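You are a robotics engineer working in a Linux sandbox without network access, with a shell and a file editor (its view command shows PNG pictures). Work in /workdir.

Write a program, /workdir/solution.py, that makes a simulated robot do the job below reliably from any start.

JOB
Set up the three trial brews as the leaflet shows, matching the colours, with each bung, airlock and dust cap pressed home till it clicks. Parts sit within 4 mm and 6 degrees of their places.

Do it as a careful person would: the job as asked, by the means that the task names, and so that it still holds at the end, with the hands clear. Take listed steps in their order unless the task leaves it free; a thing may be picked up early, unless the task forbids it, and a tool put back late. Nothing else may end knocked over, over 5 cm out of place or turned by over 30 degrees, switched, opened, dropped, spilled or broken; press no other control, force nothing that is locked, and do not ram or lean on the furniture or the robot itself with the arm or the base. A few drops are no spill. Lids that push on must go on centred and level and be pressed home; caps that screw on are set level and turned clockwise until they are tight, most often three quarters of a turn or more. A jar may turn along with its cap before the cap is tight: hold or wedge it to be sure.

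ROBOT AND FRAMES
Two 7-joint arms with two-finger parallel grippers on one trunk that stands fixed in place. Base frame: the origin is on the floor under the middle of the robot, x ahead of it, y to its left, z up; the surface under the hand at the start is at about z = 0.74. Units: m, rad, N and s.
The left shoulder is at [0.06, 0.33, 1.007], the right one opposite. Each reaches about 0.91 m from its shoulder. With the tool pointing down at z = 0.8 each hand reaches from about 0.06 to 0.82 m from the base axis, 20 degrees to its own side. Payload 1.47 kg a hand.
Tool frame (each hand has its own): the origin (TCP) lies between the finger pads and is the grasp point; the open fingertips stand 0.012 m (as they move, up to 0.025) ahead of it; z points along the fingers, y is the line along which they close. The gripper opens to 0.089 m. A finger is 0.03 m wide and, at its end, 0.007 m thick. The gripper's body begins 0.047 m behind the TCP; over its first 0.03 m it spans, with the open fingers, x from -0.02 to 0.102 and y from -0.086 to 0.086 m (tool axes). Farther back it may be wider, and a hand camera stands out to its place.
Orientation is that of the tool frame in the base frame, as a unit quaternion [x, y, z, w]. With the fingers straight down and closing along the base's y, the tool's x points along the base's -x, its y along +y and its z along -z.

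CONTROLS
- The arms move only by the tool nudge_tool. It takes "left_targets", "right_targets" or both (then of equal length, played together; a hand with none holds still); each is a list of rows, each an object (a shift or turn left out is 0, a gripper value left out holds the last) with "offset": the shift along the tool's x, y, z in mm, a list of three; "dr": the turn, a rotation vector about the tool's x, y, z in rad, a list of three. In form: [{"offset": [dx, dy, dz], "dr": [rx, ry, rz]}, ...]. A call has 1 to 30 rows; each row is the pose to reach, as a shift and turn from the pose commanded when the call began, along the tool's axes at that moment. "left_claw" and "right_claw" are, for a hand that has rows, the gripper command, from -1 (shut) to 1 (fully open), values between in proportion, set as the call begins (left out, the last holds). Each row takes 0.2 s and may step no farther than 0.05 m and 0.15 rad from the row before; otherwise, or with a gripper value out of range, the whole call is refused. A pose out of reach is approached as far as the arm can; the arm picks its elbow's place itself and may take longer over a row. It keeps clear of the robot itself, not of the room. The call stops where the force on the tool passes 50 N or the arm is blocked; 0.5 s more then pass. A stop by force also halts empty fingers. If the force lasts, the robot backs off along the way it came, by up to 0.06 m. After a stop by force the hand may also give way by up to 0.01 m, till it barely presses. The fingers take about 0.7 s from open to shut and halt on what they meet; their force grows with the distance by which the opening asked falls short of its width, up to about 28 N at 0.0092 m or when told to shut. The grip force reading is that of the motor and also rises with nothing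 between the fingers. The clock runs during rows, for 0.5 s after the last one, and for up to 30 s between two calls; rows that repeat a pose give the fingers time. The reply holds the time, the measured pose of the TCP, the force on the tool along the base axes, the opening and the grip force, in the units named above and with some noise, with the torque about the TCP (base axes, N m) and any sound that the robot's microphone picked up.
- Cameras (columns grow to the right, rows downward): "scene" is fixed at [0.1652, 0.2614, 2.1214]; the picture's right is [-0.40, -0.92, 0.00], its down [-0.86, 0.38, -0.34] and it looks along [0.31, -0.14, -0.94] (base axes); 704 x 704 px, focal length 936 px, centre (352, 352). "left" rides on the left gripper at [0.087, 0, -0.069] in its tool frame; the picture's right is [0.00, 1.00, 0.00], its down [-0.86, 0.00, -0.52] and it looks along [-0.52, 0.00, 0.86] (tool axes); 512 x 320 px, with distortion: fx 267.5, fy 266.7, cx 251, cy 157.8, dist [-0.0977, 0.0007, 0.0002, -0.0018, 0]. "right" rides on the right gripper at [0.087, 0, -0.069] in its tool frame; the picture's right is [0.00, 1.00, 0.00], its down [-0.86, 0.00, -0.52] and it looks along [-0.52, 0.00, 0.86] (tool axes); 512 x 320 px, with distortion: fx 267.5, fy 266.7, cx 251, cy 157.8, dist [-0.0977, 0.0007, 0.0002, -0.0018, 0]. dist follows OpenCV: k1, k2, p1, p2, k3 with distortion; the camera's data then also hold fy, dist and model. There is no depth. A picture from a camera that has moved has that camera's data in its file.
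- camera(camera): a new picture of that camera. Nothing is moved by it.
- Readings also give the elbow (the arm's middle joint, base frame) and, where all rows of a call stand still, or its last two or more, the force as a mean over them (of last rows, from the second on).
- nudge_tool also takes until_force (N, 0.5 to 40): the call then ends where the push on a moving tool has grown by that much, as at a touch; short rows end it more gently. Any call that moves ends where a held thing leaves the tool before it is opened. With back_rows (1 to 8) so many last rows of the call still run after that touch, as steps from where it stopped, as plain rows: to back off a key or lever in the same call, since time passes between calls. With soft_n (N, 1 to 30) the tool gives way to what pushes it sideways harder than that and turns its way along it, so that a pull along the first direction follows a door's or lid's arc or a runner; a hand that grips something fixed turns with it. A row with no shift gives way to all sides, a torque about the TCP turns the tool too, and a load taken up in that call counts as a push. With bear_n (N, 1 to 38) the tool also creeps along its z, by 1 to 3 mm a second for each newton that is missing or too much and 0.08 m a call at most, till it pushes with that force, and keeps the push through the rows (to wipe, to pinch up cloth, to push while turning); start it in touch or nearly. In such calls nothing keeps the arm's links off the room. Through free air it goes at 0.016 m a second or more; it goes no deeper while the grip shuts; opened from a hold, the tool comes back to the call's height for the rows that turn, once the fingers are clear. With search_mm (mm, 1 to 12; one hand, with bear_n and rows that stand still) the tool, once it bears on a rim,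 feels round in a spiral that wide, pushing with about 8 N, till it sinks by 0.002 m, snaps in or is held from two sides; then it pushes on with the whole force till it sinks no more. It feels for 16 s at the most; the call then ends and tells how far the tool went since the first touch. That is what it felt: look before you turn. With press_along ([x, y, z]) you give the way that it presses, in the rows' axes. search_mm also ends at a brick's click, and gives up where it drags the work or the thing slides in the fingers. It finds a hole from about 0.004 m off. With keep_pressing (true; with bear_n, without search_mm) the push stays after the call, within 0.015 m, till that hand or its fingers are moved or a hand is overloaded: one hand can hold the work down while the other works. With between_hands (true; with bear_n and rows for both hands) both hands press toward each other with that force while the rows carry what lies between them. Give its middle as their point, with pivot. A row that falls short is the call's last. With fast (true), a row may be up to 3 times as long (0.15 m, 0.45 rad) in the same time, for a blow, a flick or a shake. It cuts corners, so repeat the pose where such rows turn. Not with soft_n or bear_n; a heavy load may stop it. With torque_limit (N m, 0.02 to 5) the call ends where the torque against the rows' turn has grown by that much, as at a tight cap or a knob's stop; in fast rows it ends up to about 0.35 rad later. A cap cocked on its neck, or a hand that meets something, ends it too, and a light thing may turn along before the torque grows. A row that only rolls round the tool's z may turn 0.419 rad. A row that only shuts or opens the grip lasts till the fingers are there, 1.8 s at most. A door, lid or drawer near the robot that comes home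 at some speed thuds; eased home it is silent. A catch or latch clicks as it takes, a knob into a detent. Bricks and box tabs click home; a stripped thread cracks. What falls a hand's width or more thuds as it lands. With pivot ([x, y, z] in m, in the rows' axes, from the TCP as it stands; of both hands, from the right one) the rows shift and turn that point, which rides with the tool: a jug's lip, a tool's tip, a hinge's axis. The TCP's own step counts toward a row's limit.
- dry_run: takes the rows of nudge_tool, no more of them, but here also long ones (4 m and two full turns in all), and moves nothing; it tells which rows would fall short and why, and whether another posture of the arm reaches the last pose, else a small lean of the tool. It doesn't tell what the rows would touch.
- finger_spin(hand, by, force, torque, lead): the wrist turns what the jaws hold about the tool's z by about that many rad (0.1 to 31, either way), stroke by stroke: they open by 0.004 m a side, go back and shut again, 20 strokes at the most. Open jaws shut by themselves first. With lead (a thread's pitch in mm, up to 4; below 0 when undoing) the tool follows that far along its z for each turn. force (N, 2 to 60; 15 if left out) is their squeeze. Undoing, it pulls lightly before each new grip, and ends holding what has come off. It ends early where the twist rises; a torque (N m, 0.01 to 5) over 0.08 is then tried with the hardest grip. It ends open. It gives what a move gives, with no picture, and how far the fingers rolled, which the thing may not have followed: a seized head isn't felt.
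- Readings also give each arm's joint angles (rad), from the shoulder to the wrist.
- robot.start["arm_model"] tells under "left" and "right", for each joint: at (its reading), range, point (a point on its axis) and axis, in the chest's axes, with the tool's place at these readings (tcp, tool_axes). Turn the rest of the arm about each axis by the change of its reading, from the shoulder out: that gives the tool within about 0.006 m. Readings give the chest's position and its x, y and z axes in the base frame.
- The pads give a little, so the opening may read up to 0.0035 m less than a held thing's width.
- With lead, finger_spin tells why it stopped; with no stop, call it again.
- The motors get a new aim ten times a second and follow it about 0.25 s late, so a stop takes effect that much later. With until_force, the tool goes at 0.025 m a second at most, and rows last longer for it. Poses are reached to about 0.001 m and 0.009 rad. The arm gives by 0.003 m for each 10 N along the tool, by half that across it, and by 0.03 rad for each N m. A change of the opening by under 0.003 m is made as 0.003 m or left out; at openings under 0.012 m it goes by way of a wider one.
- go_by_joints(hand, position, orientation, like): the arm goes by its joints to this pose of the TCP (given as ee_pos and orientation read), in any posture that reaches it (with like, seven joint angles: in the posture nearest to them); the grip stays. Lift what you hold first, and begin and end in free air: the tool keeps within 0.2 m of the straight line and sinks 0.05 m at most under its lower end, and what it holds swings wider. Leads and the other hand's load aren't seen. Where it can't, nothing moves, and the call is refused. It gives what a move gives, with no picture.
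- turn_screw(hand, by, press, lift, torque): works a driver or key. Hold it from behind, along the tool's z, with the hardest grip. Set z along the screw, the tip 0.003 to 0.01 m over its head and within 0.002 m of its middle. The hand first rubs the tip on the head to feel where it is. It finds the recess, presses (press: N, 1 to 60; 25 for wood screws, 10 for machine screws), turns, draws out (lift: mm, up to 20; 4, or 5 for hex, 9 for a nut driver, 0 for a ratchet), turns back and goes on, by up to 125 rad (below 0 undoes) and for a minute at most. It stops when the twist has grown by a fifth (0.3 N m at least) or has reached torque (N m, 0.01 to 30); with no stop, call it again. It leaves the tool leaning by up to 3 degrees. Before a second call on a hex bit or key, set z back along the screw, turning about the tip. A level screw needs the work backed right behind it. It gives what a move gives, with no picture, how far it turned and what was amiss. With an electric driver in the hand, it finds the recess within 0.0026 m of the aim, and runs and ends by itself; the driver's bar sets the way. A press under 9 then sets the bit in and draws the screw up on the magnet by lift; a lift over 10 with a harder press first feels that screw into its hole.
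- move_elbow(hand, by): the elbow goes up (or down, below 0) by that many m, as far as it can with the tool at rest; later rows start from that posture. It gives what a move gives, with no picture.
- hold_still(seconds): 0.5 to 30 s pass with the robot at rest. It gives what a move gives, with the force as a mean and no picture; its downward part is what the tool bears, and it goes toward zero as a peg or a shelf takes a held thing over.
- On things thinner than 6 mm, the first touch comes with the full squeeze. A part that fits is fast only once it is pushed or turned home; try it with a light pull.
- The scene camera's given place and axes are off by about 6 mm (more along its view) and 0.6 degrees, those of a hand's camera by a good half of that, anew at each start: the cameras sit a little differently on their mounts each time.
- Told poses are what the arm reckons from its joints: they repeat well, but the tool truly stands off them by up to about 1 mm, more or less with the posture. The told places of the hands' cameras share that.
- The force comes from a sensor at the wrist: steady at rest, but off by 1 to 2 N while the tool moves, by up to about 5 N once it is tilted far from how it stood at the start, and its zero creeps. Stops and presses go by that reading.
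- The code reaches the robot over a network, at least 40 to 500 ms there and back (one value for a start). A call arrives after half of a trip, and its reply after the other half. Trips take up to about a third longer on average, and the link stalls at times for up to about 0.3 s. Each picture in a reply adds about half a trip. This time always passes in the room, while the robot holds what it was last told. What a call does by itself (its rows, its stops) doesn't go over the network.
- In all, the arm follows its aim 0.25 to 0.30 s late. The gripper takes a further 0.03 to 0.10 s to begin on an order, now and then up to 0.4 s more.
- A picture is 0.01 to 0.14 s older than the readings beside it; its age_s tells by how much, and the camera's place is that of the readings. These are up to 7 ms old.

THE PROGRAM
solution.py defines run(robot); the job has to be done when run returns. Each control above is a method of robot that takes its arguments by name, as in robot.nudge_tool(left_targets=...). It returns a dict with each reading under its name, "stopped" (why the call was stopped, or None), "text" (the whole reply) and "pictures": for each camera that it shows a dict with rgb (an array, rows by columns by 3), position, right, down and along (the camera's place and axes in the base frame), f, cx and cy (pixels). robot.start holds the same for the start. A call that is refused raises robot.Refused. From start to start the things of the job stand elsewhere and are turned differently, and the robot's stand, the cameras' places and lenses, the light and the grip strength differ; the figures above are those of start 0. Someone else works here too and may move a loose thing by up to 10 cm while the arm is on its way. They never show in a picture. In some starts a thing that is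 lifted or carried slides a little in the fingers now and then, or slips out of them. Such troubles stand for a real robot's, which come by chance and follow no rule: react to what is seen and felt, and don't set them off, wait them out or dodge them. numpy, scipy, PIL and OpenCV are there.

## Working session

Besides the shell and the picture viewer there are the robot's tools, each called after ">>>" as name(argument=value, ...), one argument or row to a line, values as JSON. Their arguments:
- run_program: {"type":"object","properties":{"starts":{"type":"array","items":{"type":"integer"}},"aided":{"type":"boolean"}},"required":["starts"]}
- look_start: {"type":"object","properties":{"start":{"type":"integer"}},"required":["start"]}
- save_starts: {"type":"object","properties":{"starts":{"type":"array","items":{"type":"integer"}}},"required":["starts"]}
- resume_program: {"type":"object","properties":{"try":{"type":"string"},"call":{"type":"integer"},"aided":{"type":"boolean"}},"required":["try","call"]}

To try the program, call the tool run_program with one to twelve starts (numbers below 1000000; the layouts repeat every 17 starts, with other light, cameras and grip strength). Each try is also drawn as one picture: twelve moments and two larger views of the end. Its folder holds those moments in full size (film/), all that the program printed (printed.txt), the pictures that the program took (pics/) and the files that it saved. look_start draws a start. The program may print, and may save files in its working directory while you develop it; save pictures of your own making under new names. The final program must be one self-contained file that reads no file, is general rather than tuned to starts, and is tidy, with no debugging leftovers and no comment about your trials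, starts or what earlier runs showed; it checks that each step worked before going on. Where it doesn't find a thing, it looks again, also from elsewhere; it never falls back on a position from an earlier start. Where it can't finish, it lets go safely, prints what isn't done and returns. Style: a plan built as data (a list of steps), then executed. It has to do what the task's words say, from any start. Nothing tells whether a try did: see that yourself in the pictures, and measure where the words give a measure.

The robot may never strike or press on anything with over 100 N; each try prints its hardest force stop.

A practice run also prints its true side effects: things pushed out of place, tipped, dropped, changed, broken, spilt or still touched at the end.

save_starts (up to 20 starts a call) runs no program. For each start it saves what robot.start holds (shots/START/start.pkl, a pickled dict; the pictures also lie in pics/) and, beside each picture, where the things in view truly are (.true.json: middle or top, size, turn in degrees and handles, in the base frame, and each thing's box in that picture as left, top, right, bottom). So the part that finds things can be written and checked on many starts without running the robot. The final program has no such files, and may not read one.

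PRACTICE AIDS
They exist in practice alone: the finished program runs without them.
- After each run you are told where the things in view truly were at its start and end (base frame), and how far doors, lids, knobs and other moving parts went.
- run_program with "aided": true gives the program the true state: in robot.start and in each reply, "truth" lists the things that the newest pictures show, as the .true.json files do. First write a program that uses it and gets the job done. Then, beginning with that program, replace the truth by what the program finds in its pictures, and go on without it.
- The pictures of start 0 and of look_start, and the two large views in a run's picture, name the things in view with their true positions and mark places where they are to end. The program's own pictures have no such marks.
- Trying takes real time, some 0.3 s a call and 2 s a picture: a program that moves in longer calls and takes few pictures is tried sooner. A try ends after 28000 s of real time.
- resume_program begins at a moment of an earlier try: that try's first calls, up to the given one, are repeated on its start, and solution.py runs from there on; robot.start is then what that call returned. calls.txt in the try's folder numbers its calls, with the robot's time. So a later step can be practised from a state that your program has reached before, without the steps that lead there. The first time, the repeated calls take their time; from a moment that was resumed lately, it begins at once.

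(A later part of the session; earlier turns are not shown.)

```bash
cd /workdir && cat src/d_view.py src/e_fit.py
```

```text
# ----------------------------------------------------------------------------------------------
# Hand cameras
# ----------------------------------------------------------------------------------------------
RAY_NOISE = 0.0011                                                  # rad, of a feature in a picture


class Camera:
    """The lens of a hand camera, and how far it truly sits from its told place."""

    def __init__(self, picture, tool):
        self.focal = np.array([picture["f"], picture.get("fy", picture["f"])])
        self.middle = np.array([picture["cx"], picture["cy"]])
        self.dist = np.array(picture.get("dist", np.zeros(5)), float)
        self.shape = picture["rgb"].shape[:2]
        self.on_tool = np.linalg.inv(tool) @ self.told(picture)
        self.error = np.zeros(6)
        self.table_colour = np.array([125.0, 133.0, 100.0])
        self.sights = self.sight(np.indices(self.shape)[::-1].reshape(2, -1).T).reshape(*self.shape, 3)

    @staticmethod
    def told(picture):
        axes = np.array([picture["right"], picture["down"], picture["along"]]).T
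        return pose(Rotation.from_matrix(axes).as_matrix(), picture["position"])

    def correction(self):
        return pose(turn(self.error[3:]), self.error[:3])

    def sight(self, pixels):
        """The directions of pixels, in the camera's frame."""
        matrix = np.array([[self.focal[0], 0, self.middle[0]], [0, self.focal[1], self.middle[1]], [0, 0, 1]])
        flat = cv2.undistortPointsIter(np.array(pixels, float).reshape(-1, 1, 2), matrix, self.dist, None, None,
                                       (cv2.TERM_CRITERIA_COUNT, 20, 0))[:, 0]
        return unit(np.c_[flat, np.ones(len(flat))])

    def pixels(self, points):
        """The pixels of points in the camera's frame; far off the picture where they are out of view."""
        depth = np.maximum(points[..., 2], 1e-6)
        x, y = points[..., 0] / depth, points[..., 1] / depth
        r2 = np.minimum(x * x + y * y, 2.2)
        k1, k2, p1, p2, k3 = self.dist
        radial = 1 + r2 * (k1 + r2 * (k2 + r2 * k3))
        x, y = np.clip(x, -3, 3), np.clip(y, -3, 3)
        bent = np.stack([x * radial + 2 * p1 * x * y + p2 * (r2 + 2 * x * x),
                         y * radial + p1 * (r2 + 2 * y * y) + 2 * p2 * x * y], -1)
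        return bent * self.focal + self.middle


def sample(image, pixels):
    """Interpolated values of a picture; zero outside it."""
    flat = pixels.reshape(-1, 2).astype(np.float32)
    rows = np.vstack([flat, np.zeros((-len(flat) % 1024, 2), np.float32)]).reshape(-1, 1024, 2)
    if not len(flat):
        return np.zeros(pixels.shape[:-1] + image.shape[2:], np.float32)
    values = cv2.remap(image, rows, None, cv2.INTER_LINEAR).reshape(-1, *image.shape[2:])
    return values[:len(flat)].reshape(pixels.shape[:-1] + image.shape[2:])


def fingertip(gap):
    """How far the fingertips stand ahead of the TCP at an opening."""
    return np.sqrt(0.055 ** 2 - (gap / 2 - 0.009) ** 2) - 0.0299


def finger_boxes(gap):
    """Both fingers as boxes (low corner, high corner) in the tool frame: ends, shanks and links."""
    tip, face = fingertip(gap), gap / 2
    one = [((-0.016, face, tip - 0.016), (0.016, face + 0.007, tip)),
           ((-0.016, face, tip - 0.042), (0.016, face + 0.012, tip - 0.016)),
           ((-0.015, face, tip - 0.060), (0.015, face + 0.026, tip - 0.042)),
           ((-0.009, face + 0.015, tip - 0.085), (0.009, face + 0.043, tip - 0.056))]
    return one + [((a[0], -b[1], a[2]), (b[0], -a[1], b[2])) for a, b in one]


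class View:
    """One picture of a hand camera."""

    def __init__(self, camera, picture, tool, gap):
        self.camera, self.tool, self.gap = camera, tool, gap
        self.told = Camera.told(picture)
        self.raw = picture["rgb"]
        self.settle()

    def settle(self):
        """Takes up the camera's correction, and marks what the fingers leave open to view."""
        self.frame = self.told @ self.camera.correction()
        self.eye = self.frame[:3, 3]
        hidden = np.zeros(self.camera.shape, np.uint8)
        for low, high in finger_boxes(self.gap):
            if high[2] > -0.04:
                corners = grid(*zip(np.maximum(low, [-1, -1, -0.05]), high))
                outline = cv2.convexHull(self.project(apply(self.tool, corners)).round().astype(np.int32))
                cv2.fillConvexPoly(hidden, outline, 1)
        self.open = 1 - cv2.dilate(hidden, np.ones((7, 7), np.uint8)).astype(np.float32)

    def paint(self):
        """Makes maps of the colours that matter and of the edges, with the light's cast and brightness taken out."""
        rgb = cv2.GaussianBlur(self.raw.astype(np.float32), (0, 0), 0.6)
        rgb *= np.array([0.9, 1.0, 0.72], np.float32) / self.camera.table_colour.astype(np.float32)
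        light = rgb.sum(2)
        r, g, b = np.moveaxis((rgb + 0.02) / (light[..., None] + 0.06), 2, 0)
        lit = ramp(light, 0.3, 0.55)
        maps = {"red": ramp(r - 2 * g + b, 0.07, 0.21) * lit,
                "yellow": ramp(g - b, 0.16, 0.27) * ramp(r - g, -0.04, 0.04) * lit,
                "blue": ramp(b - r, -0.06, 0.16) * ramp(light, 0.2, 0.4),
                "glass": ramp(g - r, 0.045, 0.085) * ramp(b - g, 0.0, -0.03),
                "green": ramp(r - 2 * g + b, -0.09, -0.12) * ramp(r - g, 0.01, -0.01) * lit,
                "white": ramp(r - 2 * g + b, -0.115, -0.085) * ramp(np.abs(r - g - 0.01), 0.05, 0.035)
                * ramp(light, 1.2, 1.8)}
        brown = ramp(r - g, 0.04, 0.09) * ramp(g - b, 0.02, 0.05) * (1 - maps["red"]) * (1 - maps["yellow"])
        maps["wood"] = brown * ramp(light, 1.5, 2.0) * ramp(g - b, 0.08, 0.11)
        maps["dark wood"] = brown - maps["wood"]
        plum = np.maximum(ramp(g - b - 0.55 * (r - g), 0.025, 0.0), 0.6 * ramp(g - b, 0.12, 0.09) * ramp(light, 1.4, 1.1))
        maps["red liquid"] = ramp(r - g, 0.17, 0.29) * ramp(light, 0.7, 1.0) * ramp(g - b, 0.01, 0.04)
        maps["yellow liquid"] = maps["yellow"]
        maps["blue liquid"] = np.maximum(maps["blue"], plum * ramp(r - g, 0.0, 0.04) * ramp(light, 1.7, 1.3) * lit)
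        self.maps = {name: (255 * values).astype(np.uint8) for name, values in maps.items()}
        down, right = np.gradient(np.log(cv2.GaussianBlur(rgb, (0, 0), 0.5) + 0.15), axis=(0, 1))
        tensor = np.stack([(right * right).sum(2), (right * down).sum(2), (down * down).sum(2)], -1)
        strength = np.sqrt(tensor[..., 0] + tensor[..., 2])[..., None] + 1e-6
        self.edges = (10000 * tensor / (strength * (strength + 0.08))).astype(np.int16)     # xx, xy, yy

    def map(self, name):
        return self.maps[name] / np.float32(255)

    def project(self, points):
        return self.camera.pixels((points - self.eye) @ self.frame[:3, :3])

    def rays(self, pixels):
        return self.camera.sight(pixels) @ self.frame[:3, :3].T


def matched_rays(views):
    """Features seen in two views, as (first view, second view, directions in each)."""
    sift, matcher, found = cv2.SIFT_create(900, contrastThreshold=0.012), cv2.BFMatcher(), []
    for view in views:
        grey = cv2.cvtColor(view.raw, cv2.COLOR_RGB2GRAY)
        grey = cv2.convertScaleAbs(cv2.GaussianBlur(grey, (0, 0), 0.5), alpha=120 / max(np.median(grey), 20))
        clear = cv2.erode(view.open.astype(np.uint8), np.ones((21, 21), np.uint8))
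        keys, described = sift.detectAndCompute(grey, clear)
        pixels = np.array([key.pt for key in keys]).reshape(-1, 2) - 0.25
        found.append((pixels, described))
    pairs = []
    for i, j in itertools.combinations(range(len(views)), 2):
        if min(len(found[i][0]), len(found[j][0])) < 2 or norm(views[i].eye - views[j].eye) < 0.03:
            continue
        good = [(a.queryIdx, a.trainIdx) for a, b in matcher.knnMatch(found[i][1], found[j][1], k=2)
                if a.distance < 0.78 * b.distance]
        if not good:
            continue
        one, two = (views[k].camera.sight(found[k][0][index]) for k, index in zip((i, j), np.array(good).T))
        points, miss = meeting(views[i].frame, one, views[j].frame, two)
        near = (np.abs(miss) < 0.04) & (points[:, 2] > 0.6) & (points[:, 2] < 1.05) & (norm(points[:, :2]) < 1.3)
        if near.sum() >= 4:
            pairs.append((i, j, one[near], two[near]))
    return pairs


def meeting(frame_one, one, frame_two, two):
    """Where pairs of rays meet, and by what angle they miss each other."""
    one, two = one @ frame_one[:3, :3].T, two @ frame_two[:3, :3].T
    base = frame_two[:3, 3] - frame_one[:3, 3]
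    across = np.cross(one, two)
    reach = np.sum(np.cross(base, two) * across, 1) / np.maximum(np.sum(across * across, 1), 1e-9)
    miss = across @ base / np.sqrt(norm(np.cross(base, one)) ** 2 + norm(np.cross(base, two)) ** 2)
    return frame_one[:3, 3] + one * reach[:, None], miss


def calibrate(views):
    """Finds how the cameras truly sit on their mounts, and how they show the table's colour."""
    pairs, cameras = matched_rays(views), list({id(view.camera): view.camera for view in views}.values())
    owner = [cameras.index(view.camera) for view in views]
    doubt = np.r_[np.tile([0.004] * 3 + [0.006] * 3, len(cameras)), np.tile([0.0004] * 3 + [0.0008] * 3, len(views))]
    spread = np.kron(np.c_[np.eye(len(cameras))[owner], np.eye(len(views))], np.eye(6))
    errors, probes = np.zeros(len(doubt)), np.vstack([np.zeros(6), 1e-6 * np.eye(6)])
    for scale in (20, 8, 4, 2, 1.5, 1.5):
        frames = [view.told @ pose(turn(error[3:] + probes[:, 3:]), error[:3] + probes[:, :3])
                  for view, error in zip(views, (spread @ errors).reshape(-1, 6))]
        normal, pull = np.zeros((len(spread), len(spread))), np.zeros(len(spread))
        for i, j, one, two in pairs:
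            _, miss = meeting(frames[i][0], one, frames[j][0], two)
            slopes = np.array([meeting(frame, one, frames[j][0], two)[1] for frame in frames[i][1:]]
                              + [meeting(frames[i][0], one, frame, two)[1] for frame in frames[j][1:]])
            slopes, miss = (slopes - miss) / 1e-6 / RAY_NOISE, miss / RAY_NOISE
            weight = 1 / (1 + (miss / scale) ** 2) ** 2
            own = np.r_[6 * i:6 * i + 6, 6 * j:6 * j + 6]
            normal[np.ix_(own, own)] += (slopes * weight) @ slopes.T
            pull[own] += slopes @ (weight * miss)
        errors -= np.linalg.solve(spread.T @ normal @ spread + np.diag(doubt ** -2.0),
                                  spread.T @ pull + errors / doubt ** 2)
    for camera, error in zip(cameras, errors.reshape(-1, 6)):
        camera.error = error
        own = [view for view in views if view.camera is camera]
        pixels = np.concatenate([view.raw[view.open > 0][::7] for view in own]).astype(float)
        red, green, blue = pixels.T
        camera.table_colour = np.median(pixels[(green > 0.95 * red) & (green > 1.15 * blue) & (green > 60)], 0)
    for view in views:
        view.settle()
        view.paint()


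# ----------------------------------------------------------------------------------------------
# Fitting round parts to pictures. A freedom has a row for each way that a part may be off:
# a likely shift of its middle and of its axis.
# ----------------------------------------------------------------------------------------------
LOOSE = np.diag([0.02, 0.02, 0.02, 0.5, 0.5, 0.5])
UNTURNED, SLIDING = LOOSE[:3], LOOSE[:2]


def displaced(part, freedom, amounts):
    change = amounts @ freedom
    return part.middle + change[..., :3], unit(part.axis + change[..., 3:])


def outline_distance(eyes, rays, feet, axes, cylinders):
    """How far rays pass outside the outline of a round part (below 0: inside), for each of many poses."""
    feet, axes = np.atleast_2d(feet), np.atleast_2d(axes)
    moments = np.cross(eyes, rays)
    cosine = axes @ rays.T
    sine = np.sqrt(np.maximum(1 - cosine ** 2, 1e-8))
    across = np.abs(axes @ moments.T - np.cross(axes, feet) @ rays.T) / sine
    foot_on_rays = np.cross(rays, moments)
    along = (axes @ foot_on_rays.T - np.sum(axes * feet, 1)[:, None] + cosine * (feet @ rays.T)) / sine
    nearest = np.inf
    for low, high, radius in cylinders:
        beyond = np.abs(along - (low + high) / 2 * sine) - (high - low) / 2 * sine
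        thin = np.maximum(radius * np.abs(cosine), 1e-4)
        u, v = np.maximum(beyond, 1e-7) / thin, across / radius
        size = np.sqrt(u * u + v * v)
        rim = size * (size - 1) / np.sqrt((u / thin) ** 2 + (v / radius) ** 2)
        end = np.where(beyond > 0, rim, beyond - thin * np.sqrt(np.maximum(1 - v * v, 0)))
        nearest = np.minimum(nearest, np.maximum(end, across - radius))
    return nearest


def window(view, point, radius):
    """The rows and columns of a view round a point."""
    middle = view.project(point)
    half = 1.25 * radius * view.camera.focal[0] / max((point - view.eye) @ view.frame[:3, 2], 0.04)
    low = np.clip(middle - half, 0, view.camera.shape[::-1]).astype(int)
    high = np.clip(middle + half + 1, 0, view.camera.shape[::-1]).astype(int)
    return slice(low[1], high[1]), slice(low[0], high[0])


def drawn(view, part, cylinders):
    """A window round a part, and the distance of its pixels from the outline of some of its cylinders."""
    where = window(view, part.middle, part.kind.size + 0.008)
    rays = view.camera.sights[where] @ view.frame[:3, :3].T
    distance = outline_distance(view.eye, rays.reshape(-1, 3), part.foot, part.axis, cylinders)
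    return where, distance.reshape(rays.shape[:2])


def likeness(views, part):
    """From 0 to 1: how well a part's colour fills its outline and stops there. Some views may be blocked."""
    scores = []
    for view in views:
        where, distance = drawn(view, part, part.kind.painted)
        seen, colour, inside = view.open[where], view.maps[part.shade][where] / 255, distance < 0
        if np.sum(seen * inside) > 0.4 * inside.sum():
            around = np.sum(seen * colour * ~inside * (distance < 0.005))
            scores.append(np.sum(seen * inside * colour) / (np.sum(seen * inside) + around))
    return np.mean(sorted(scores)[len(scores) // 4:]) if scores else 0.0


def outline_edges(view, part, search):
    """Rays through the colour's edges that lie within some distance of the part's outline."""
    where, distance = drawn(view, part, part.kind.painted)
    if min(distance.shape) < 3:
        return np.zeros((0, 3))
    slope = np.stack(np.gradient(distance)[::-1], -1)
    steep = np.maximum(norm(slope), 1e-9)
    on = (np.abs(distance) < 0.5 * steep) & (steep < 2 * np.median(steep))
    if not on.any():
        return np.zeros((0, 3))
    normals = unit(slope[on])
    pixels = np.argwhere(on)[:, ::-1] + (where[1].start, where[0].start) - normals * (distance / steep)[on, None]
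    span = np.clip(search * view.camera.focal[0] / norm(part.middle - view.eye), 2.0, 16.0)
    steps = np.arange(-round(span) - 3, round(span) + 3.1, 0.5)
    lines = pixels[:, None] + steps[:, None] * normals[:, None]
    colour = sample(view.map(part.shade), lines)
    fall = -ndimage.gaussian_filter1d(colour, 2.0, axis=1, order=1, mode="nearest")
    fall *= ndimage.minimum_filter1d(sample(view.open, lines), 7, axis=1) > 0.9
    rows, peak = np.arange(len(lines)), (fall * np.exp(-0.5 * (steps / span) ** 2))[:, 5:-5].argmax(1) + 5
    found = (colour[rows, peak - 5] - colour[rows, peak + 5] > 0.4) & (fall[rows, peak] > 0.04)
    change = norm(ndimage.gaussian_filter1d(sample(np.sqrt(view.raw, dtype=np.float32), lines), 1.2, axis=1, order=1, mode="nearest"))
    near = peak[:, None] + np.arange(-4, 5)
    weight = (change[rows[:, None], near] * np.sqrt(np.maximum(fall[rows[:, None], near], 0))) ** 3 + 1e-18
    offset = np.sum(weight * steps[near], 1) / weight.sum(1)
    edges = (pixels + offset[:, None] * normals)[found]
    return view.rays(edges) if len(edges) else np.zeros((0, 3))


def fit_outline(views, part, freedom=LOOSE, search=0.005):
    """Moves a part onto the edges of its colour."""
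    amounts, probes = np.zeros(len(freedom)), 1e-3 * np.eye(len(freedom) + 1, len(freedom), -1)
    for reach in (search, search * 0.6, 0.002, 0.001):
        now = Part(part.kind, part.colour, *displaced(part, freedom, amounts))
        edges = [outline_edges(view, now, reach) for view in views]
        if sum(map(len, edges)) < 12:
            break
        rays = np.concatenate(edges)
        eyes = np.concatenate([np.tile(view.eye, (len(found), 1)) for view, found in zip(views, edges)])
        noise = 0.0001 + 0.002 * norm(eyes - now.middle)
        steepest = 2 * (norm(freedom[:, :3]) + part.kind.size * norm(freedom[:, 3:])) / noise[:, None]
        for _ in range(4):
            middles, axes = displaced(part, freedom, amounts + probes)
            miss = outline_distance(eyes, rays, middles - axes * part.kind.height / 2, axes, part.kind.painted) / noise
            slopes = np.clip((miss[1:] - miss[0]).T / 1e-3, -steepest, steepest)
            weight = 0.1 / (1 + (miss[0] / np.maximum(1.2, 0.5 * reach / noise)) ** 2) ** 2
            amounts = amounts - np.linalg.solve(slopes.T @ (weight[:, None] * slopes) + np.eye(len(freedom)),
                                                slopes.T @ (weight * miss[0]) + amounts)
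    return Part(part.kind, part.colour, *displaced(part, freedom, amounts))


def edges_of(view, part):
    """Points on the rims and sides of a part that a view shows, with their pixels and their normals in the picture."""
    eye = apply(np.linalg.inv(part.frame), view.eye)
    spacing, points, ways = 0.012 * norm(view.eye - part.middle), [], []
    for height, radius in part.kind.rims:
        angles = circle(int(7 * radius / spacing) + 4)
        points.append(heading(angles) * radius + UP * height)
        ways.append(heading(angles + np.pi / 2))
    for (low, high, radius), side in itertools.product(part.kind.walls, (-1, 1)):
        angle = np.arctan2(eye[1], eye[0]) + side * np.arccos(min(radius / norm(eye[:2]), 1))
        heights = np.linspace(low, high, int((high - low) * norm(unit(eye)[:2]) / spacing) + 2)[1:-1]
        points.append(heading(angle) * radius + UP * heights[:, None])
        ways.append(np.tile(UP, (len(heights), 1)))
    points, ways = np.concatenate(points), np.concatenate(ways)
    sights = points[:, None] + unit(eye - points)[:, None] * np.arange(0.002, 0.07, 0.002)[:, None]
    shown = distance_to(part.kind.painted, sights[..., 2], norm(sights[..., :2])).min(1) > -0.0004
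    points, ways = apply(part.frame, points[shown]), ways[shown] @ part.frame[:3, :3].T
    pixels = view.project(points)
    normals = unit(view.project(points + 1e-4 * ways) - pixels)[:, ::-1] * (1, -1)
    seen = sample(view.open, pixels) > 0.9
    return points[seen], pixels[seen], normals[seen]


def edge_profiles(views, part, freedom, steps):
    """How edge-like the pictures are at some steps across a part's edges, and how far these move with each freedom."""
    profiles, slopes = [], []
    for view in views:
        points, pixels, normals = edges_of(view, part)
        moves = freedom[:, None, :3] + np.cross(np.cross(part.axis, freedom[:, 3:])[:, None], points - part.middle)
        slopes.append(np.sum((view.project(points + 0.01 * moves) - pixels) * normals, -1) / 0.01)
        lines, (x, y) = pixels[:, None] + steps[:, None] * normals[:, None], normals.T
        across = np.einsum("nsk,kn->ns", sample(view.edges, lines), np.array([x * x, 2 * x * y, y * y]) / 10000)
        profiles.append(across * sample(view.open, lines))
    return np.concatenate(profiles).astype(np.float32), np.concatenate(slopes, 1).astype(np.float32)


def edge_support(views, part):
    """From 0 to 1: how much better a part's edges lie on edges of any colour than lines a little beside them."""
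    profiles, _ = edge_profiles(views, part, SLIDING, np.array([0.0, -5, -3, 3, 5]))
    return np.sum(profiles[:, 0] - profiles[:, 1:].mean(1)) / max(len(profiles), 30)


def fit_edges(views, part, freedom, stickiness=0.006):
    """Moves a part onto edges of any colour; it stays where it is unless that fits clearly worse."""
    random, amounts = np.random.default_rng(0), np.zeros(len(freedom))
    for spreads in ((1.0, 0.3, 0.15), (0.2, 0.1, 0.05), (0.04, 0.02, 0.01, 0.005)):
        now = Part(part.kind, part.colour, *displaced(part, freedom, amounts))
        spacing = 0.5 if spreads[0] == 1 else 0.2
        profiles, slopes = edge_profiles(views, now, freedom, spacing * np.arange(-60, 61))
        profiles[:, (0, -1)] = 0
        best, starts = np.zeros((1, len(freedom))), 121 * np.arange(len(profiles))
        for spread in spreads:
            count = 40 * 3 ** min(len(freedom), 4) if spread == 1 else 300
            tried = np.vstack([best, best[np.arange(count) % len(best)] + spread * random.normal(size=(count, len(freedom)))
                               * np.linspace(0.3, 1.3, count)[:, None]])
            places = np.clip(np.float32(tried / spacing) @ slopes + np.float32(60.5), 0, 120).astype(np.int32)
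            support = profiles.ravel()[places + starts].sum(1) / max(len(profiles), 30)
            best = tried[np.argsort(stickiness * np.log1p(norm((amounts + tried) / 0.2) ** 2) - support)[:10]]
        amounts = amounts + best[0]
    return Part(part.kind, part.colour, *displaced(part, freedom, amounts))
```

```bash
cd /workdir && cat src/f_find.py src/g_parts.py src/h_arm.py
```

```text
# ----------------------------------------------------------------------------------------------
# Finding things on the table
# ----------------------------------------------------------------------------------------------
CELL = 0.005
FLOOR_PLAN = np.stack(np.meshgrid(np.arange(0.15, 1.2, CELL), np.arange(-0.95, 0.85, CELL), [0.0], indexing="ij"), -1)[:, :, 0]
LEAFLET_SHEET = pose(turn((0, -np.radians(60), 0)), (0.081, 0, 0.132))     # from the middle of its foot


def seen_at(views, name, points):
    """For each view and point: the value of a map there, and whether the point is in sight."""
    pixels = [view.project(points) for view in views]
    return (np.array([sample(view.map(name), at) for view, at in zip(views, pixels)]),
            np.array([sample(view.open, at) for view, at in zip(views, pixels)]) > 0.9)


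def showing(views, point, most=6):
    """The nearest views that have a point in sight."""
    found = [view for view in views if sample(view.open, view.project(point)[None])[0] > 0.9]
    return sorted(found, key=lambda view: norm(view.eye - point))[:most]


def votes(views, name, points, least=1):
    """How well the views agree that a map's colour is at some points; at least so many have to see them."""
    values, seen = seen_at(views, name, points)
    return np.sum(values * seen, 0) / np.maximum(seen.sum(0), least)


def peaks(values, width, count, least):
    """The indices of the highest local peaks."""
    found = np.argwhere((values == ndimage.maximum_filter(values, width)) & (values > least))
    return [tuple(index) for index in sorted(found, key=lambda index: -values[tuple(index)])[:count]]


def border(length, width):
    """Points along the edge of a rectangle."""
    steps = np.linspace(-0.5, 0.5, 16)
    return np.vstack([grid(steps, (-0.5, 0.5), [0]), grid((-0.5, 0.5), steps, [0])]) * (length, width, 0)


def find_sheet(views, name, size, face, spots):
    """The (x, y, yaw) of a rectangle of some colour, near the best of some spots, and how clearly it shows."""
    def contrast(tried, band):
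        inside, outside = (votes(views, name, apply(level(tried) @ face, border(*(np.array(size) + 2 * by))), 2)
                           for by in (-band, band))
        return inside.mean(1) - outside.mean(1)

    spot, step = spots[contrast(spots, 0.02).argmax()], 0.016
    while step > 0.0004:
        near = spot + step * grid((0, -1, 1), (0, -1, 1), (0, -7, 7))
        best = contrast(near, max(step, 0.003)).argmax()
        spot, step = near[best], step if best else step / 2
    return spot, contrast(spot[None], 0.008)[0]


def find_flat(views, name, sizes, height, within, count):
    """Flat rectangles of some colour, the clearest first, each as (spot, size, clearness)."""
    shown = ndimage.gaussian_filter(votes(views, name, FLOOR_PLAN + height * UP, 2) * within, 0.05 / CELL)
    found = []
    for index in peaks(shown, int(0.15 / CELL), count, 0.15):
        spots = FLOOR_PLAN[index] + grid((-0.02, 0, 0.02), (-0.02, 0, 0.02), circle(24)[:12])
        tried = [(*find_sheet(views, name, size, pose(position=height * UP), spots), size) for size in sizes]
        found.append(max(tried, key=lambda sheet: sheet[1]))
    return [(spot, size, score) for spot, score, size in sorted(found, key=lambda sheet: -sheet[1])]


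def find_table(views):
    """The cells of the floor plan that the table covers."""
    green = ndimage.binary_opening(votes(views, "green", FLOOR_PLAN + TABLE * UP, 2) > 0.7, np.ones((7, 7)))
    labels, _ = ndimage.label(green)
    if not labels.any():
        raise Trouble("the table is not in sight")
    cells = FLOOR_PLAN[labels == np.bincount(labels[green]).argmax()]
    low, high = np.percentile(cells, [0.3, 99.7], axis=0)
    return np.all((FLOOR_PLAN >= low) & (FLOOR_PLAN <= high), -1)


def find_leaflet(views):
    spots = grid(np.arange(0.55, 1.05, 0.02), np.arange(-0.6, 0.5, 0.03), [0])
    spot, score = find_sheet(views, "white", (0.305, 0.42), shifted(LEAFLET_SHEET, TABLE * UP), spots)
    sheet = level(spot, TABLE) @ LEAFLET_SHEET
    return [Box.between((-0.156, -0.212, -0.2), (0.156, 0.212, 0), sheet)] if score > 0.15 else []


def find_boards(views, table):
    """The boards, and the rack: its dark side shows along one edge of one of them."""
    boards, racks = [], []
    for spot, size, score in find_flat(views, "wood", ((0.22, 0.22), (0.22, 0.2), (0.2, 0.22)), BOARD_TOP, table, 2):
        if score < 0.3:
            continue
        boards.append(Box.between((-size[0] / 2, -size[1] / 2, 0), (size[0] / 2, size[1] / 2, 0.01), level(spot, TABLE)))
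        for frame in level(spot + circle(4)[:, None] * UP, TABLE) if size[0] == size[1] else ():
            side, top = (votes(views, "wood", apply(frame, grid(np.linspace(-0.09, 0.09, 19), [y], [z]))).mean()
                         for y, z in ((0.055, 0.016), (0.075, 0.032)))
            racks.append((top - side, Box.between((-0.1, 0.055, 0), (0.1, 0.095, 0.032), frame)))
    return boards + [rack for _, rack in sorted(racks, key=lambda rack: -rack[0])[:1]]


def find_cloth(views, table, known):
    """Boxes round whatever else covers much of the table, such as a cloth."""
    cells = FLOOR_PLAN + 0.76 * UP
    covered = table & (votes(views, "green", cells) < 0.2) & (clearance(known, cells[:, :, None]) > 0.03)
    labels, _ = ndimage.label(covered)
    found = []
    for label in np.unique(labels[ndimage.binary_erosion(covered, np.ones((17, 17)))]):
        middle, size, angle = cv2.minAreaRect(np.float32(cells[labels == label][:, :2]))
        found.append(Box(level((*middle, np.radians(angle)), TABLE), np.r_[np.array(size) / 2, 0.06]))
    return found


def align_holder(views, holder):
    """The holder moved onto its dots, and how many of them were seen."""
    normal, pull, count = np.diag([1e-3, 1e-3, 1e-4]), np.zeros(3), 0
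    for colour in holder.colours:
        expected = holder.dot(colour)
        near = [view for view in showing(views, expected.middle) if likeness([view], expected) > 0.15]
        dot = fit_outline(near, expected, SLIDING)
        if likeness(near, dot) > 0.55:
            arm = expected.middle - holder.frame[:3, 3]
            slopes = np.array([[1, 0, -arm[1]], [0, 1, arm[0]]])
            normal, pull = normal + slopes.T @ slopes, pull + slopes.T @ (dot.middle - expected.middle)[:2]
            count += 1
    change = level(np.linalg.solve(normal, pull))
    frame = pose(change[:3, :3] @ holder.frame[:3, :3], holder.frame[:3, 3] + change[:3, 3])
    return Holder(frame, holder.colours), count


def find_holder(views, table):
    """The holder, with the colours of its wells as its dots show them; None if it isn't seen."""
    tried, shifts, swings = [], np.arange(-0.016, 0.017, 0.004), np.arange(-0.08, 0.09, 0.04)
    for spot, _, clearness in find_flat(views, "dark wood", ((0.28, 0.1),), HOLDER_TOP, table, 3):
        frames = level(spot + grid(shifts, shifts, np.r_[swings, swings + np.pi]), HOLDER_TOP)
        dots = apply(frames, WELLS + DOT_OFFSET)[:, :, None] + 0.005 * heading(circle(4))
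        shown = {colour: votes(views, colour, dots, 2).mean(2) for colour in COLOURS}
        for colours in itertools.permutations(COLOURS):
            scores = clearness + sum(shown[colour][:, i] for i, colour in enumerate(colours))
            tried.append((scores.max(), Holder(frames[scores.argmax()], colours)))
    if not tried:
        return None
    holder, dots = align_holder(views, max(tried, key=lambda holder: holder[0])[1])
    return holder if dots >= 2 else None


# ----------------------------------------------------------------------------------------------
# Finding the parts
# ----------------------------------------------------------------------------------------------
FLOOR = (TABLE + BOARD_TOP) / 2
CREDIBLE = 0.7                                                      # the least credibility of a part


def sightings(views, shade, cells, taken, count):
    """Points above some cells of the floor plan at which the views agree on a colour."""
    big = shade.endswith("liquid")
    points = cells[:, :, None] + np.array((0.77, 0.785, 0.8) if big else (0.752, 0.762, 0.775, 0.79, 0.805))[:, None] * UP
    agreed = votes(views, shade, points, min(len(views), 3) - 0.5) ** 2
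    agreed *= clearance(taken, points[..., None, :], enough=0.01) > 0.005
    agreed = ndimage.gaussian_filter(agreed, np.array((1, 1, 0)) * (0.015 if big else 0.005) / CELL)
    found = []
    for index in peaks(agreed, (5, 5, 5), 3 * count, 0.08):
        around = tuple(slice(max(i - 2, 0), i + 3) for i in index)
        point = np.average(points[around].reshape(-1, 3), 0, agreed[around].ravel() ** 4)
        if len(found) < count and all(norm(point - other) > (0.05 if big else 0.018) for other in found):
            found.append(point)
    return found


@lru_cache
def resting(kind):
    """The ways a part can rest on a floor: its axes, its middles and points in its coloured bulk."""
    axes = [UP, -UP]
    for lean in np.radians((12, 25, 45, 60, 70, 80, 90, 112, 135)):
        axes += list(heading(circle(max(6, round(24 * np.sin(lean))))) * np.sin(lean) + UP * np.cos(lean))
    parts = [Part(kind, "", np.zeros(3), axis) for axis in axes if axis[2] > -0.01 or kind != CAP]
    parts = [replace(part, middle=-part.lowest * UP) for part in parts]
    cloud = np.random.default_rng(0).uniform((-1, -1, 0), 1, (2000, 3)) * (kind.radius, kind.radius, kind.height)
    cloud = cloud[distance_to(kind.painted, cloud[:, 2], norm(cloud[:, :2])) < 0][:60]
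    return (np.array([part.axis for part in parts]), np.array([part.middle for part in parts]),
            np.array([apply(part.frame, cloud) for part in parts]))


def guesses(views, kind, colour, point, fixtures, count=4):
    """The likeliest poses of a part that rests on a floor and whose colour shows at a point."""
    shade, (axes, middles, bulk) = Part(kind, colour, point, UP).shade, resting(kind)
    base, step = np.r_[point[:2], FLOOR], kind.radius / 6
    reach = round(0.7 * kind.size / step)
    shifts = grid(np.arange(-reach, reach + 1), np.arange(-reach, reach + 1), [0])
    cells = np.round(bulk / step).astype(int)
    low, high = cells.min((0, 1)) - shifts[-1], cells.max((0, 1)) + shifts[-1]
    agreed = votes(views, shade, base + step * grid(*map(np.arange, low, high + 1)), 2) ** 2
    size = high - low + 1
    strides = np.array([size[1] * size[2], size[2], 1])
    filled = np.array([agreed[(shifts @ strides)[:, None] + own].mean(1) for own in (cells - low) @ strides])
    weights = np.exp(40 * (filled - filled.max(1, keepdims=True)))
    middles = base + middles + step * weights @ shifts / weights.sum(1, keepdims=True)
    scores = np.zeros(len(axes))
    for view in views:
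        where = window(view, point, 1.5 * kind.size)
        stride = max(1, round((where[1].stop - where[1].start) / 36))
        where = tuple(slice(span.start, span.stop, stride) for span in where)
        seen = view.open[where] > 0
        rays = view.camera.sights[where][seen] @ view.frame[:3, :3].T
        inside = ramp(outline_distance(view.eye, rays, middles - axes * kind.height / 2, axes, kind.painted), 0.002, -0.002)
        scores += inside @ (view.maps[shade][where][seen] / 255 - 0.3) * (stride * norm(point - view.eye)) ** 2
    chosen, free = [], clearance(fixtures, bulk + (middles - resting(kind)[1])[:, None], enough=0.01) > -0.008
    for index in np.argsort(-scores):
        if len(chosen) < count and free[index] and all(axes[index] @ axes[other] < 0.8 for other in chosen):
            chosen.append(index)
    return [Part(kind, colour, middles[i], axes[i]) for i in chosen]


def neck_shown(views, bottle):
    """How clearly the glass of a bottle's neck shows where it should be."""
    points = apply(bottle.frame, grid((-0.007, 0.007), (-0.007, 0.007), (0.112, 0.12, 0.128)))
    return votes(views, "glass", points).mean()


def credibility(views, part):
    """How well the pictures bear out a part's pose."""
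    return likeness(views, part) + 2 * edge_support(views, part) + (0.2 * neck_shown(views, part) if part.kind == BOTTLE else 0)


def settled(views, part):
    """A part fitted to the pictures from a rough pose; straight, if that fits nearly as well."""
    if part.kind == BOTTLE:
        part = fit_edges(views, part, 0.4 * LOOSE)
    else:
        part = fit_edges(views, fit_outline(views, part), np.diag([0.002] * 3 + [0.05 + 0.25 * (part.kind == CAP)] * 3))
    if min(part.lean, np.pi - part.lean) < np.radians(12):
        straight = fit_edges(views, replace(part, axis=UP * np.sign(part.axis[2])), 0.1 * UNTURNED)
        if credibility(views, straight) > credibility(views, part) - 0.05:
            return straight
    return part


def overlap(one, other):
    middles, _ = one.balls()
    return other.distance(middles).min() < 0


def candidates(views, kind, colour, points, fixtures):
    """Fits of a part at the likeliest of some points, each with its score."""
    rough, found = [], []
    for point in points:
        near = showing(views, point)
        if len(near) > 1:
            rough += [(likeness(near, guess), near, guess) for guess in guesses(near, kind, colour, point, fixtures)]
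    rough.sort(key=lambda guess: -guess[0])
    for score, near, guess in rough[:6]:
        if score > max(0.2, 0.5 * rough[0][0]):
            part = settled(near, guess)
            sunk = 0.003 - clearance(fixtures, part.balls()[0][None], enough=0.01)[0]
            found.append((credibility(near, part) - 30 * max(abs(part.lowest - FLOOR) - 0.008, sunk, 0), part))
    return found


def find_parts(views, kinds, colour, points, fixtures):
    """The parts of one colour that best explain some points."""
    options = [[fit for fit in candidates(views, kind, colour, points, fixtures) if fit[0] > CREDIBLE] + [(0.0, None)]
               for kind in kinds]

    def worth(choice):
        parts = [part for _, part in choice if part]
        apart = not any(overlap(one, other) for one, other in itertools.permutations(parts, 2))
        return sum((score - 0.5) ** 2 for score, part in choice if part) if apart else -1
    return [part for _, part in max(itertools.product(*options), key=worth) if part]


# ----------------------------------------------------------------------------------------------
# Moving an arm
# ----------------------------------------------------------------------------------------------
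WIDE_OPEN = 0.089
TRAVEL_MARGIN = 0.04
GRIPPER_BOXES = (((-0.021, -0.05, -0.075), (0.021, 0.05, -0.043)), ((-0.038, -0.05, -0.15), (0.038, 0.05, -0.075)),
                 ((-0.058, -0.017, -0.114), (-0.03, 0.017, -0.078)))
GRIPPER_BALLS = ((0.093, 0, -0.079, 0.026), (0.07, 0, -0.096, 0.016), (0.05, 0, -0.11, 0.016), (0, -0.05, -0.165, 0.02),
                 (0, 0, -0.17, 0.048), (0, 0, -0.21, 0.048), (0, 0, -0.25, 0.048), (0, 0, -0.28, 0.05))


@lru_cache
def hand_balls(millimetres):
    """Balls (x, y, z, radius) that cover the hand at an opening, in the tool frame."""
    boxes = finger_boxes(millimetres / 1000) + list(GRIPPER_BOXES)
    covers = [(0.009, 0.0), (0.014, 0.001), (0.02, 0.003), (0.03, 0.004)] * 2 + [(0.03, 0.008)] * 3
    return np.vstack([grid(*(np.linspace(a, b, 2 + int((b - a) / spacing)) for a, b in zip(*box)), [radius])
                      for box, (spacing, radius) in zip(boxes, covers)] + [GRIPPER_BALLS])


def hand_room(things, tools, gap, enough, tips_only=False):
    """How far the hand stays from some things at each of many poses."""
    balls = hand_balls(round(1000 * gap))
    balls = balls[balls[:, 3] == 0] if tips_only else balls
    return np.concatenate([clearance(things, apply(tools[i:i + 200], balls[:, :3]), balls[:, 3], enough)
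                           for i in range(0, len(tools), 200)] + [[]])


class Arm:
    """One arm with its gripper and camera."""

    def __init__(self, robot, readings, hand):
        self.robot, self.readings, self.hand = robot, readings, hand
        chest = pose(np.array(readings["chest axes"]).T, readings["chest position"])
        self.kinematics = Kinematics(readings["arm_model"][hand], chest)
        self.camera = Camera(readings["pictures"][hand], self.tool)
        self.parked = self.kinematics.solve(pose(leaning(0.0, 0.0), self.kinematics.shoulder + (0.22, 0, 0.12))[None])[0][0]
        self.held = None            # the part in the jaws, in the tool frame
        self.clicks = 0

    @property
    def tool(self):
        return pose(Rotation.from_quat(self.read("orientation")).as_matrix(), self.read("ee_pos"))

    @property
    def posture(self):
        return np.array(self.read("joint angles"))

    @property
    def gap(self):
        return min(max(self.read("finger_gap"), 0.0), WIDE_OPEN)

    def read(self, name):
        return self.readings[f"{self.hand}_{name}"]

    def call(self, control, **arguments):
        """Runs a control and takes up its readings. Returns why it was stopped, if it was."""
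        try:
            reply = getattr(self.robot, control)(**arguments)
        except self.robot.Refused as refusal:
            raise NoWay(f"a move was refused ({refusal})") from refusal
        self.readings.update(reply)
        self.clicks += (reply.get("heard") or "").count("snap")
        if self.held and "left the tool" in (reply.get("stopped") or ""):
            lost, self.held = self.held, None
            raise Trouble(f"the {lost} slipped out of the fingers")
        return reply.get("stopped")

    def nudge(self, rows, **options):
        return self.call("nudge_tool", **{f"{self.hand}_targets": rows}, **options)

    def jaws(self, gap):
        self.nudge([{"offset": [0, 0, 0]}], **{f"{self.hand}_claw": float(np.clip(2 * gap / WIDE_OPEN - 1, -1, 1))})

    def line(self, goal, step=0.02, **options):
        """Goes straight towards a pose. Returns why it was stopped, if it was."""
        change = np.linalg.inv(self.tool) @ goal
        shift, swing = change[:3, 3], turn_of(change[:3, :3])
        count = int(np.clip(np.ceil(max(norm(shift) / step, norm(swing) / 0.1)), 1, 30))
        return self.nudge([{"offset": (1000 * share * shift).tolist(), "dr": (share * swing).tolist()}
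                           for share in np.arange(1, count + 1) / count], **options)

    def move(self, goal, within=0.001, step=0.02):
        """Goes straight to a pose through free air."""
        for _ in range(3):
            stopped = self.line(goal, step)
            if stopped:
                raise Trouble(f"the hand was stopped ({stopped})")
            if norm(self.tool[:3, 3] - goal[:3, 3]) < within:
                return

    def bear_down(self, force, rows):
        self.nudge([{"offset": [0, 0, 0]}] * rows, bear_n=force, press_along=(-UP @ self.tool[:3, :3]).tolist())

    def view(self):
        """The picture in the latest readings."""
        return View(self.camera, self.readings["pictures"][self.hand], self.tool, self.gap)

    def look(self):
        self.call("hold_still", seconds=0.5)
        self.call("camera", camera=self.hand)
        view = self.view()
        view.paint()
        return view

    def links(self, postures):
        """Tool poses, and balls that cover the arm from the elbow to the wrist."""
        tools, points, axes = self.kinematics.forward(postures)
        elbow, wrist = points[:, 3], points[:, 5]
        middles = [elbow + share * (wrist - elbow) for share in (0, 0.25, 0.5, 0.75)]
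        middles += [wrist + side * 0.05 * axes[:, 5] for side in (-1, 1)]
        return tools, np.stack(middles, 1), np.array([0.085, 0.08, 0.07, 0.07, 0.068, 0.068])

    def body(self, posture):
        """The whole arm as something to keep clear of."""
        tools, middles, radii = self.links(posture)
        upper = np.linspace(self.kinematics.shoulder, middles[0, 0], 4)
        hand = apply(tools[0], np.array([[0, 0, -0.02], [0.03, 0, -0.1], [0, 0, -0.19], [0, 0, -0.27]]))
        return Balls(np.vstack([middles[0], upper, hand]), np.r_[radii, [0.09] * 4, 0.09, 0.1, 0.07, 0.07])

    def room(self, postures, things):
        """Tool poses, and how far the arm, the hand and what it holds stay from some things."""
        tools, middles, radii = self.links(postures)
        rooms = [clearance(things, middles, radii), hand_room(things, tools, self.gap, 0.06)]
        if self.held:
            middles, radii = self.held.balls()
            rooms.append(clearance(things, apply(tools, middles), radii))
        return tools, np.min(rooms, 0)

    def waypoints(self, start, goal):
        """Postures through which a way between two postures may lead."""
        ends, random = self.kinematics.forward([start, goal])[0], np.random.default_rng(round(self.readings["clock"]))
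        tools, seeds = [], []
        for share, rise, back in itertools.product((0, 0.25, 0.5, 0.75, 1), (0.05, 0.13, 0.24), (0, 0.25)):
            tool = blend(*ends, share)
            towards = (self.kinematics.shoulder - tool[:3, 3]) * (1, 1, 0)
            tools.append(shifted(tool, rise * UP + back * (towards + random.normal(0, 0.05, 3))))
            seeds.append(start + share * (goal - start))
        postures, reached = self.kinematics.follow(np.array(tools), seeds)
        return np.vstack([postures[reached], self.parked])

    def route(self, goal, things):
        """Postures that lead to a goal clear of some things, with an open bottle kept about upright."""
        nodes = np.vstack([self.posture, goal, self.waypoints(self.posture, goal)])
        ends, rooms = self.room(nodes[:2], things)

        def leans(tools):
            return angle_between(tools[:, :3, :3] @ self.held.axis, UP) if self.held and self.held.kind.liquid else np.zeros(1)

        def passable(start, end):
            tools, room = self.room(np.linspace(start, end, 4 + int(np.abs(end - start).max() / 0.05)), things)
            away = norm(tools[:, None, :3, 3] - ends[:, :3, 3])
            needed = np.minimum((np.minimum(rooms - 0.002, 0.7 * rooms) + 0.25 * away).min(1), TRAVEL_MARGIN)
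            return np.all(room >= needed) and leans(tools).max() <= leans(ends).max() + 0.4

        lengths, checked = cdist(nodes, nodes) + 0.3, set()
        for _ in range(150):
            distances, onward = dijkstra(lengths, indices=1, return_predecessors=True)
            if np.isinf(distances[0]):
                break
            path = [0]
            while path[-1] != 1:
                path.append(onward[path[-1]])
            for i, j in zip(path, path[1:]):
                if (i, j) not in checked and not passable(nodes[i], nodes[j]):
                    lengths[i, j] = lengths[j, i] = np.inf
                    break
                checked.add((i, j))
            else:
                return nodes[path[1:]]
        raise NoWay("there is no clear way for the arm")

    def swing(self, goal):
        """Goes by the joints to a posture, in several legs where the tool would sag or stray."""
        tools = self.kinematics.forward(np.linspace(self.posture, goal, 21))[0]
        places = tools[:, :3, 3]
        strays = norm(places - np.linspace(places[0], places[-1], len(places))).max() > 0.12
        if strays or places[:, 2].min() < places[(0, -1), 2].min() - 0.03:
            self.swing((self.posture + goal) / 2)
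            return self.swing(goal)
        stopped = self.call("go_by_joints", hand=self.hand, position=places[-1].tolist(), like=goal.tolist(),
                            orientation=Rotation.from_matrix(tools[-1, :3, :3]).as_quat().tolist())
        if stopped:
            raise Trouble(f"the arm was stopped ({stopped})")

    def travel(self, goal, things):
        if np.abs(goal - self.posture).max() > 0.01:
            for posture in self.route(goal, things):
                self.swing(posture)
```

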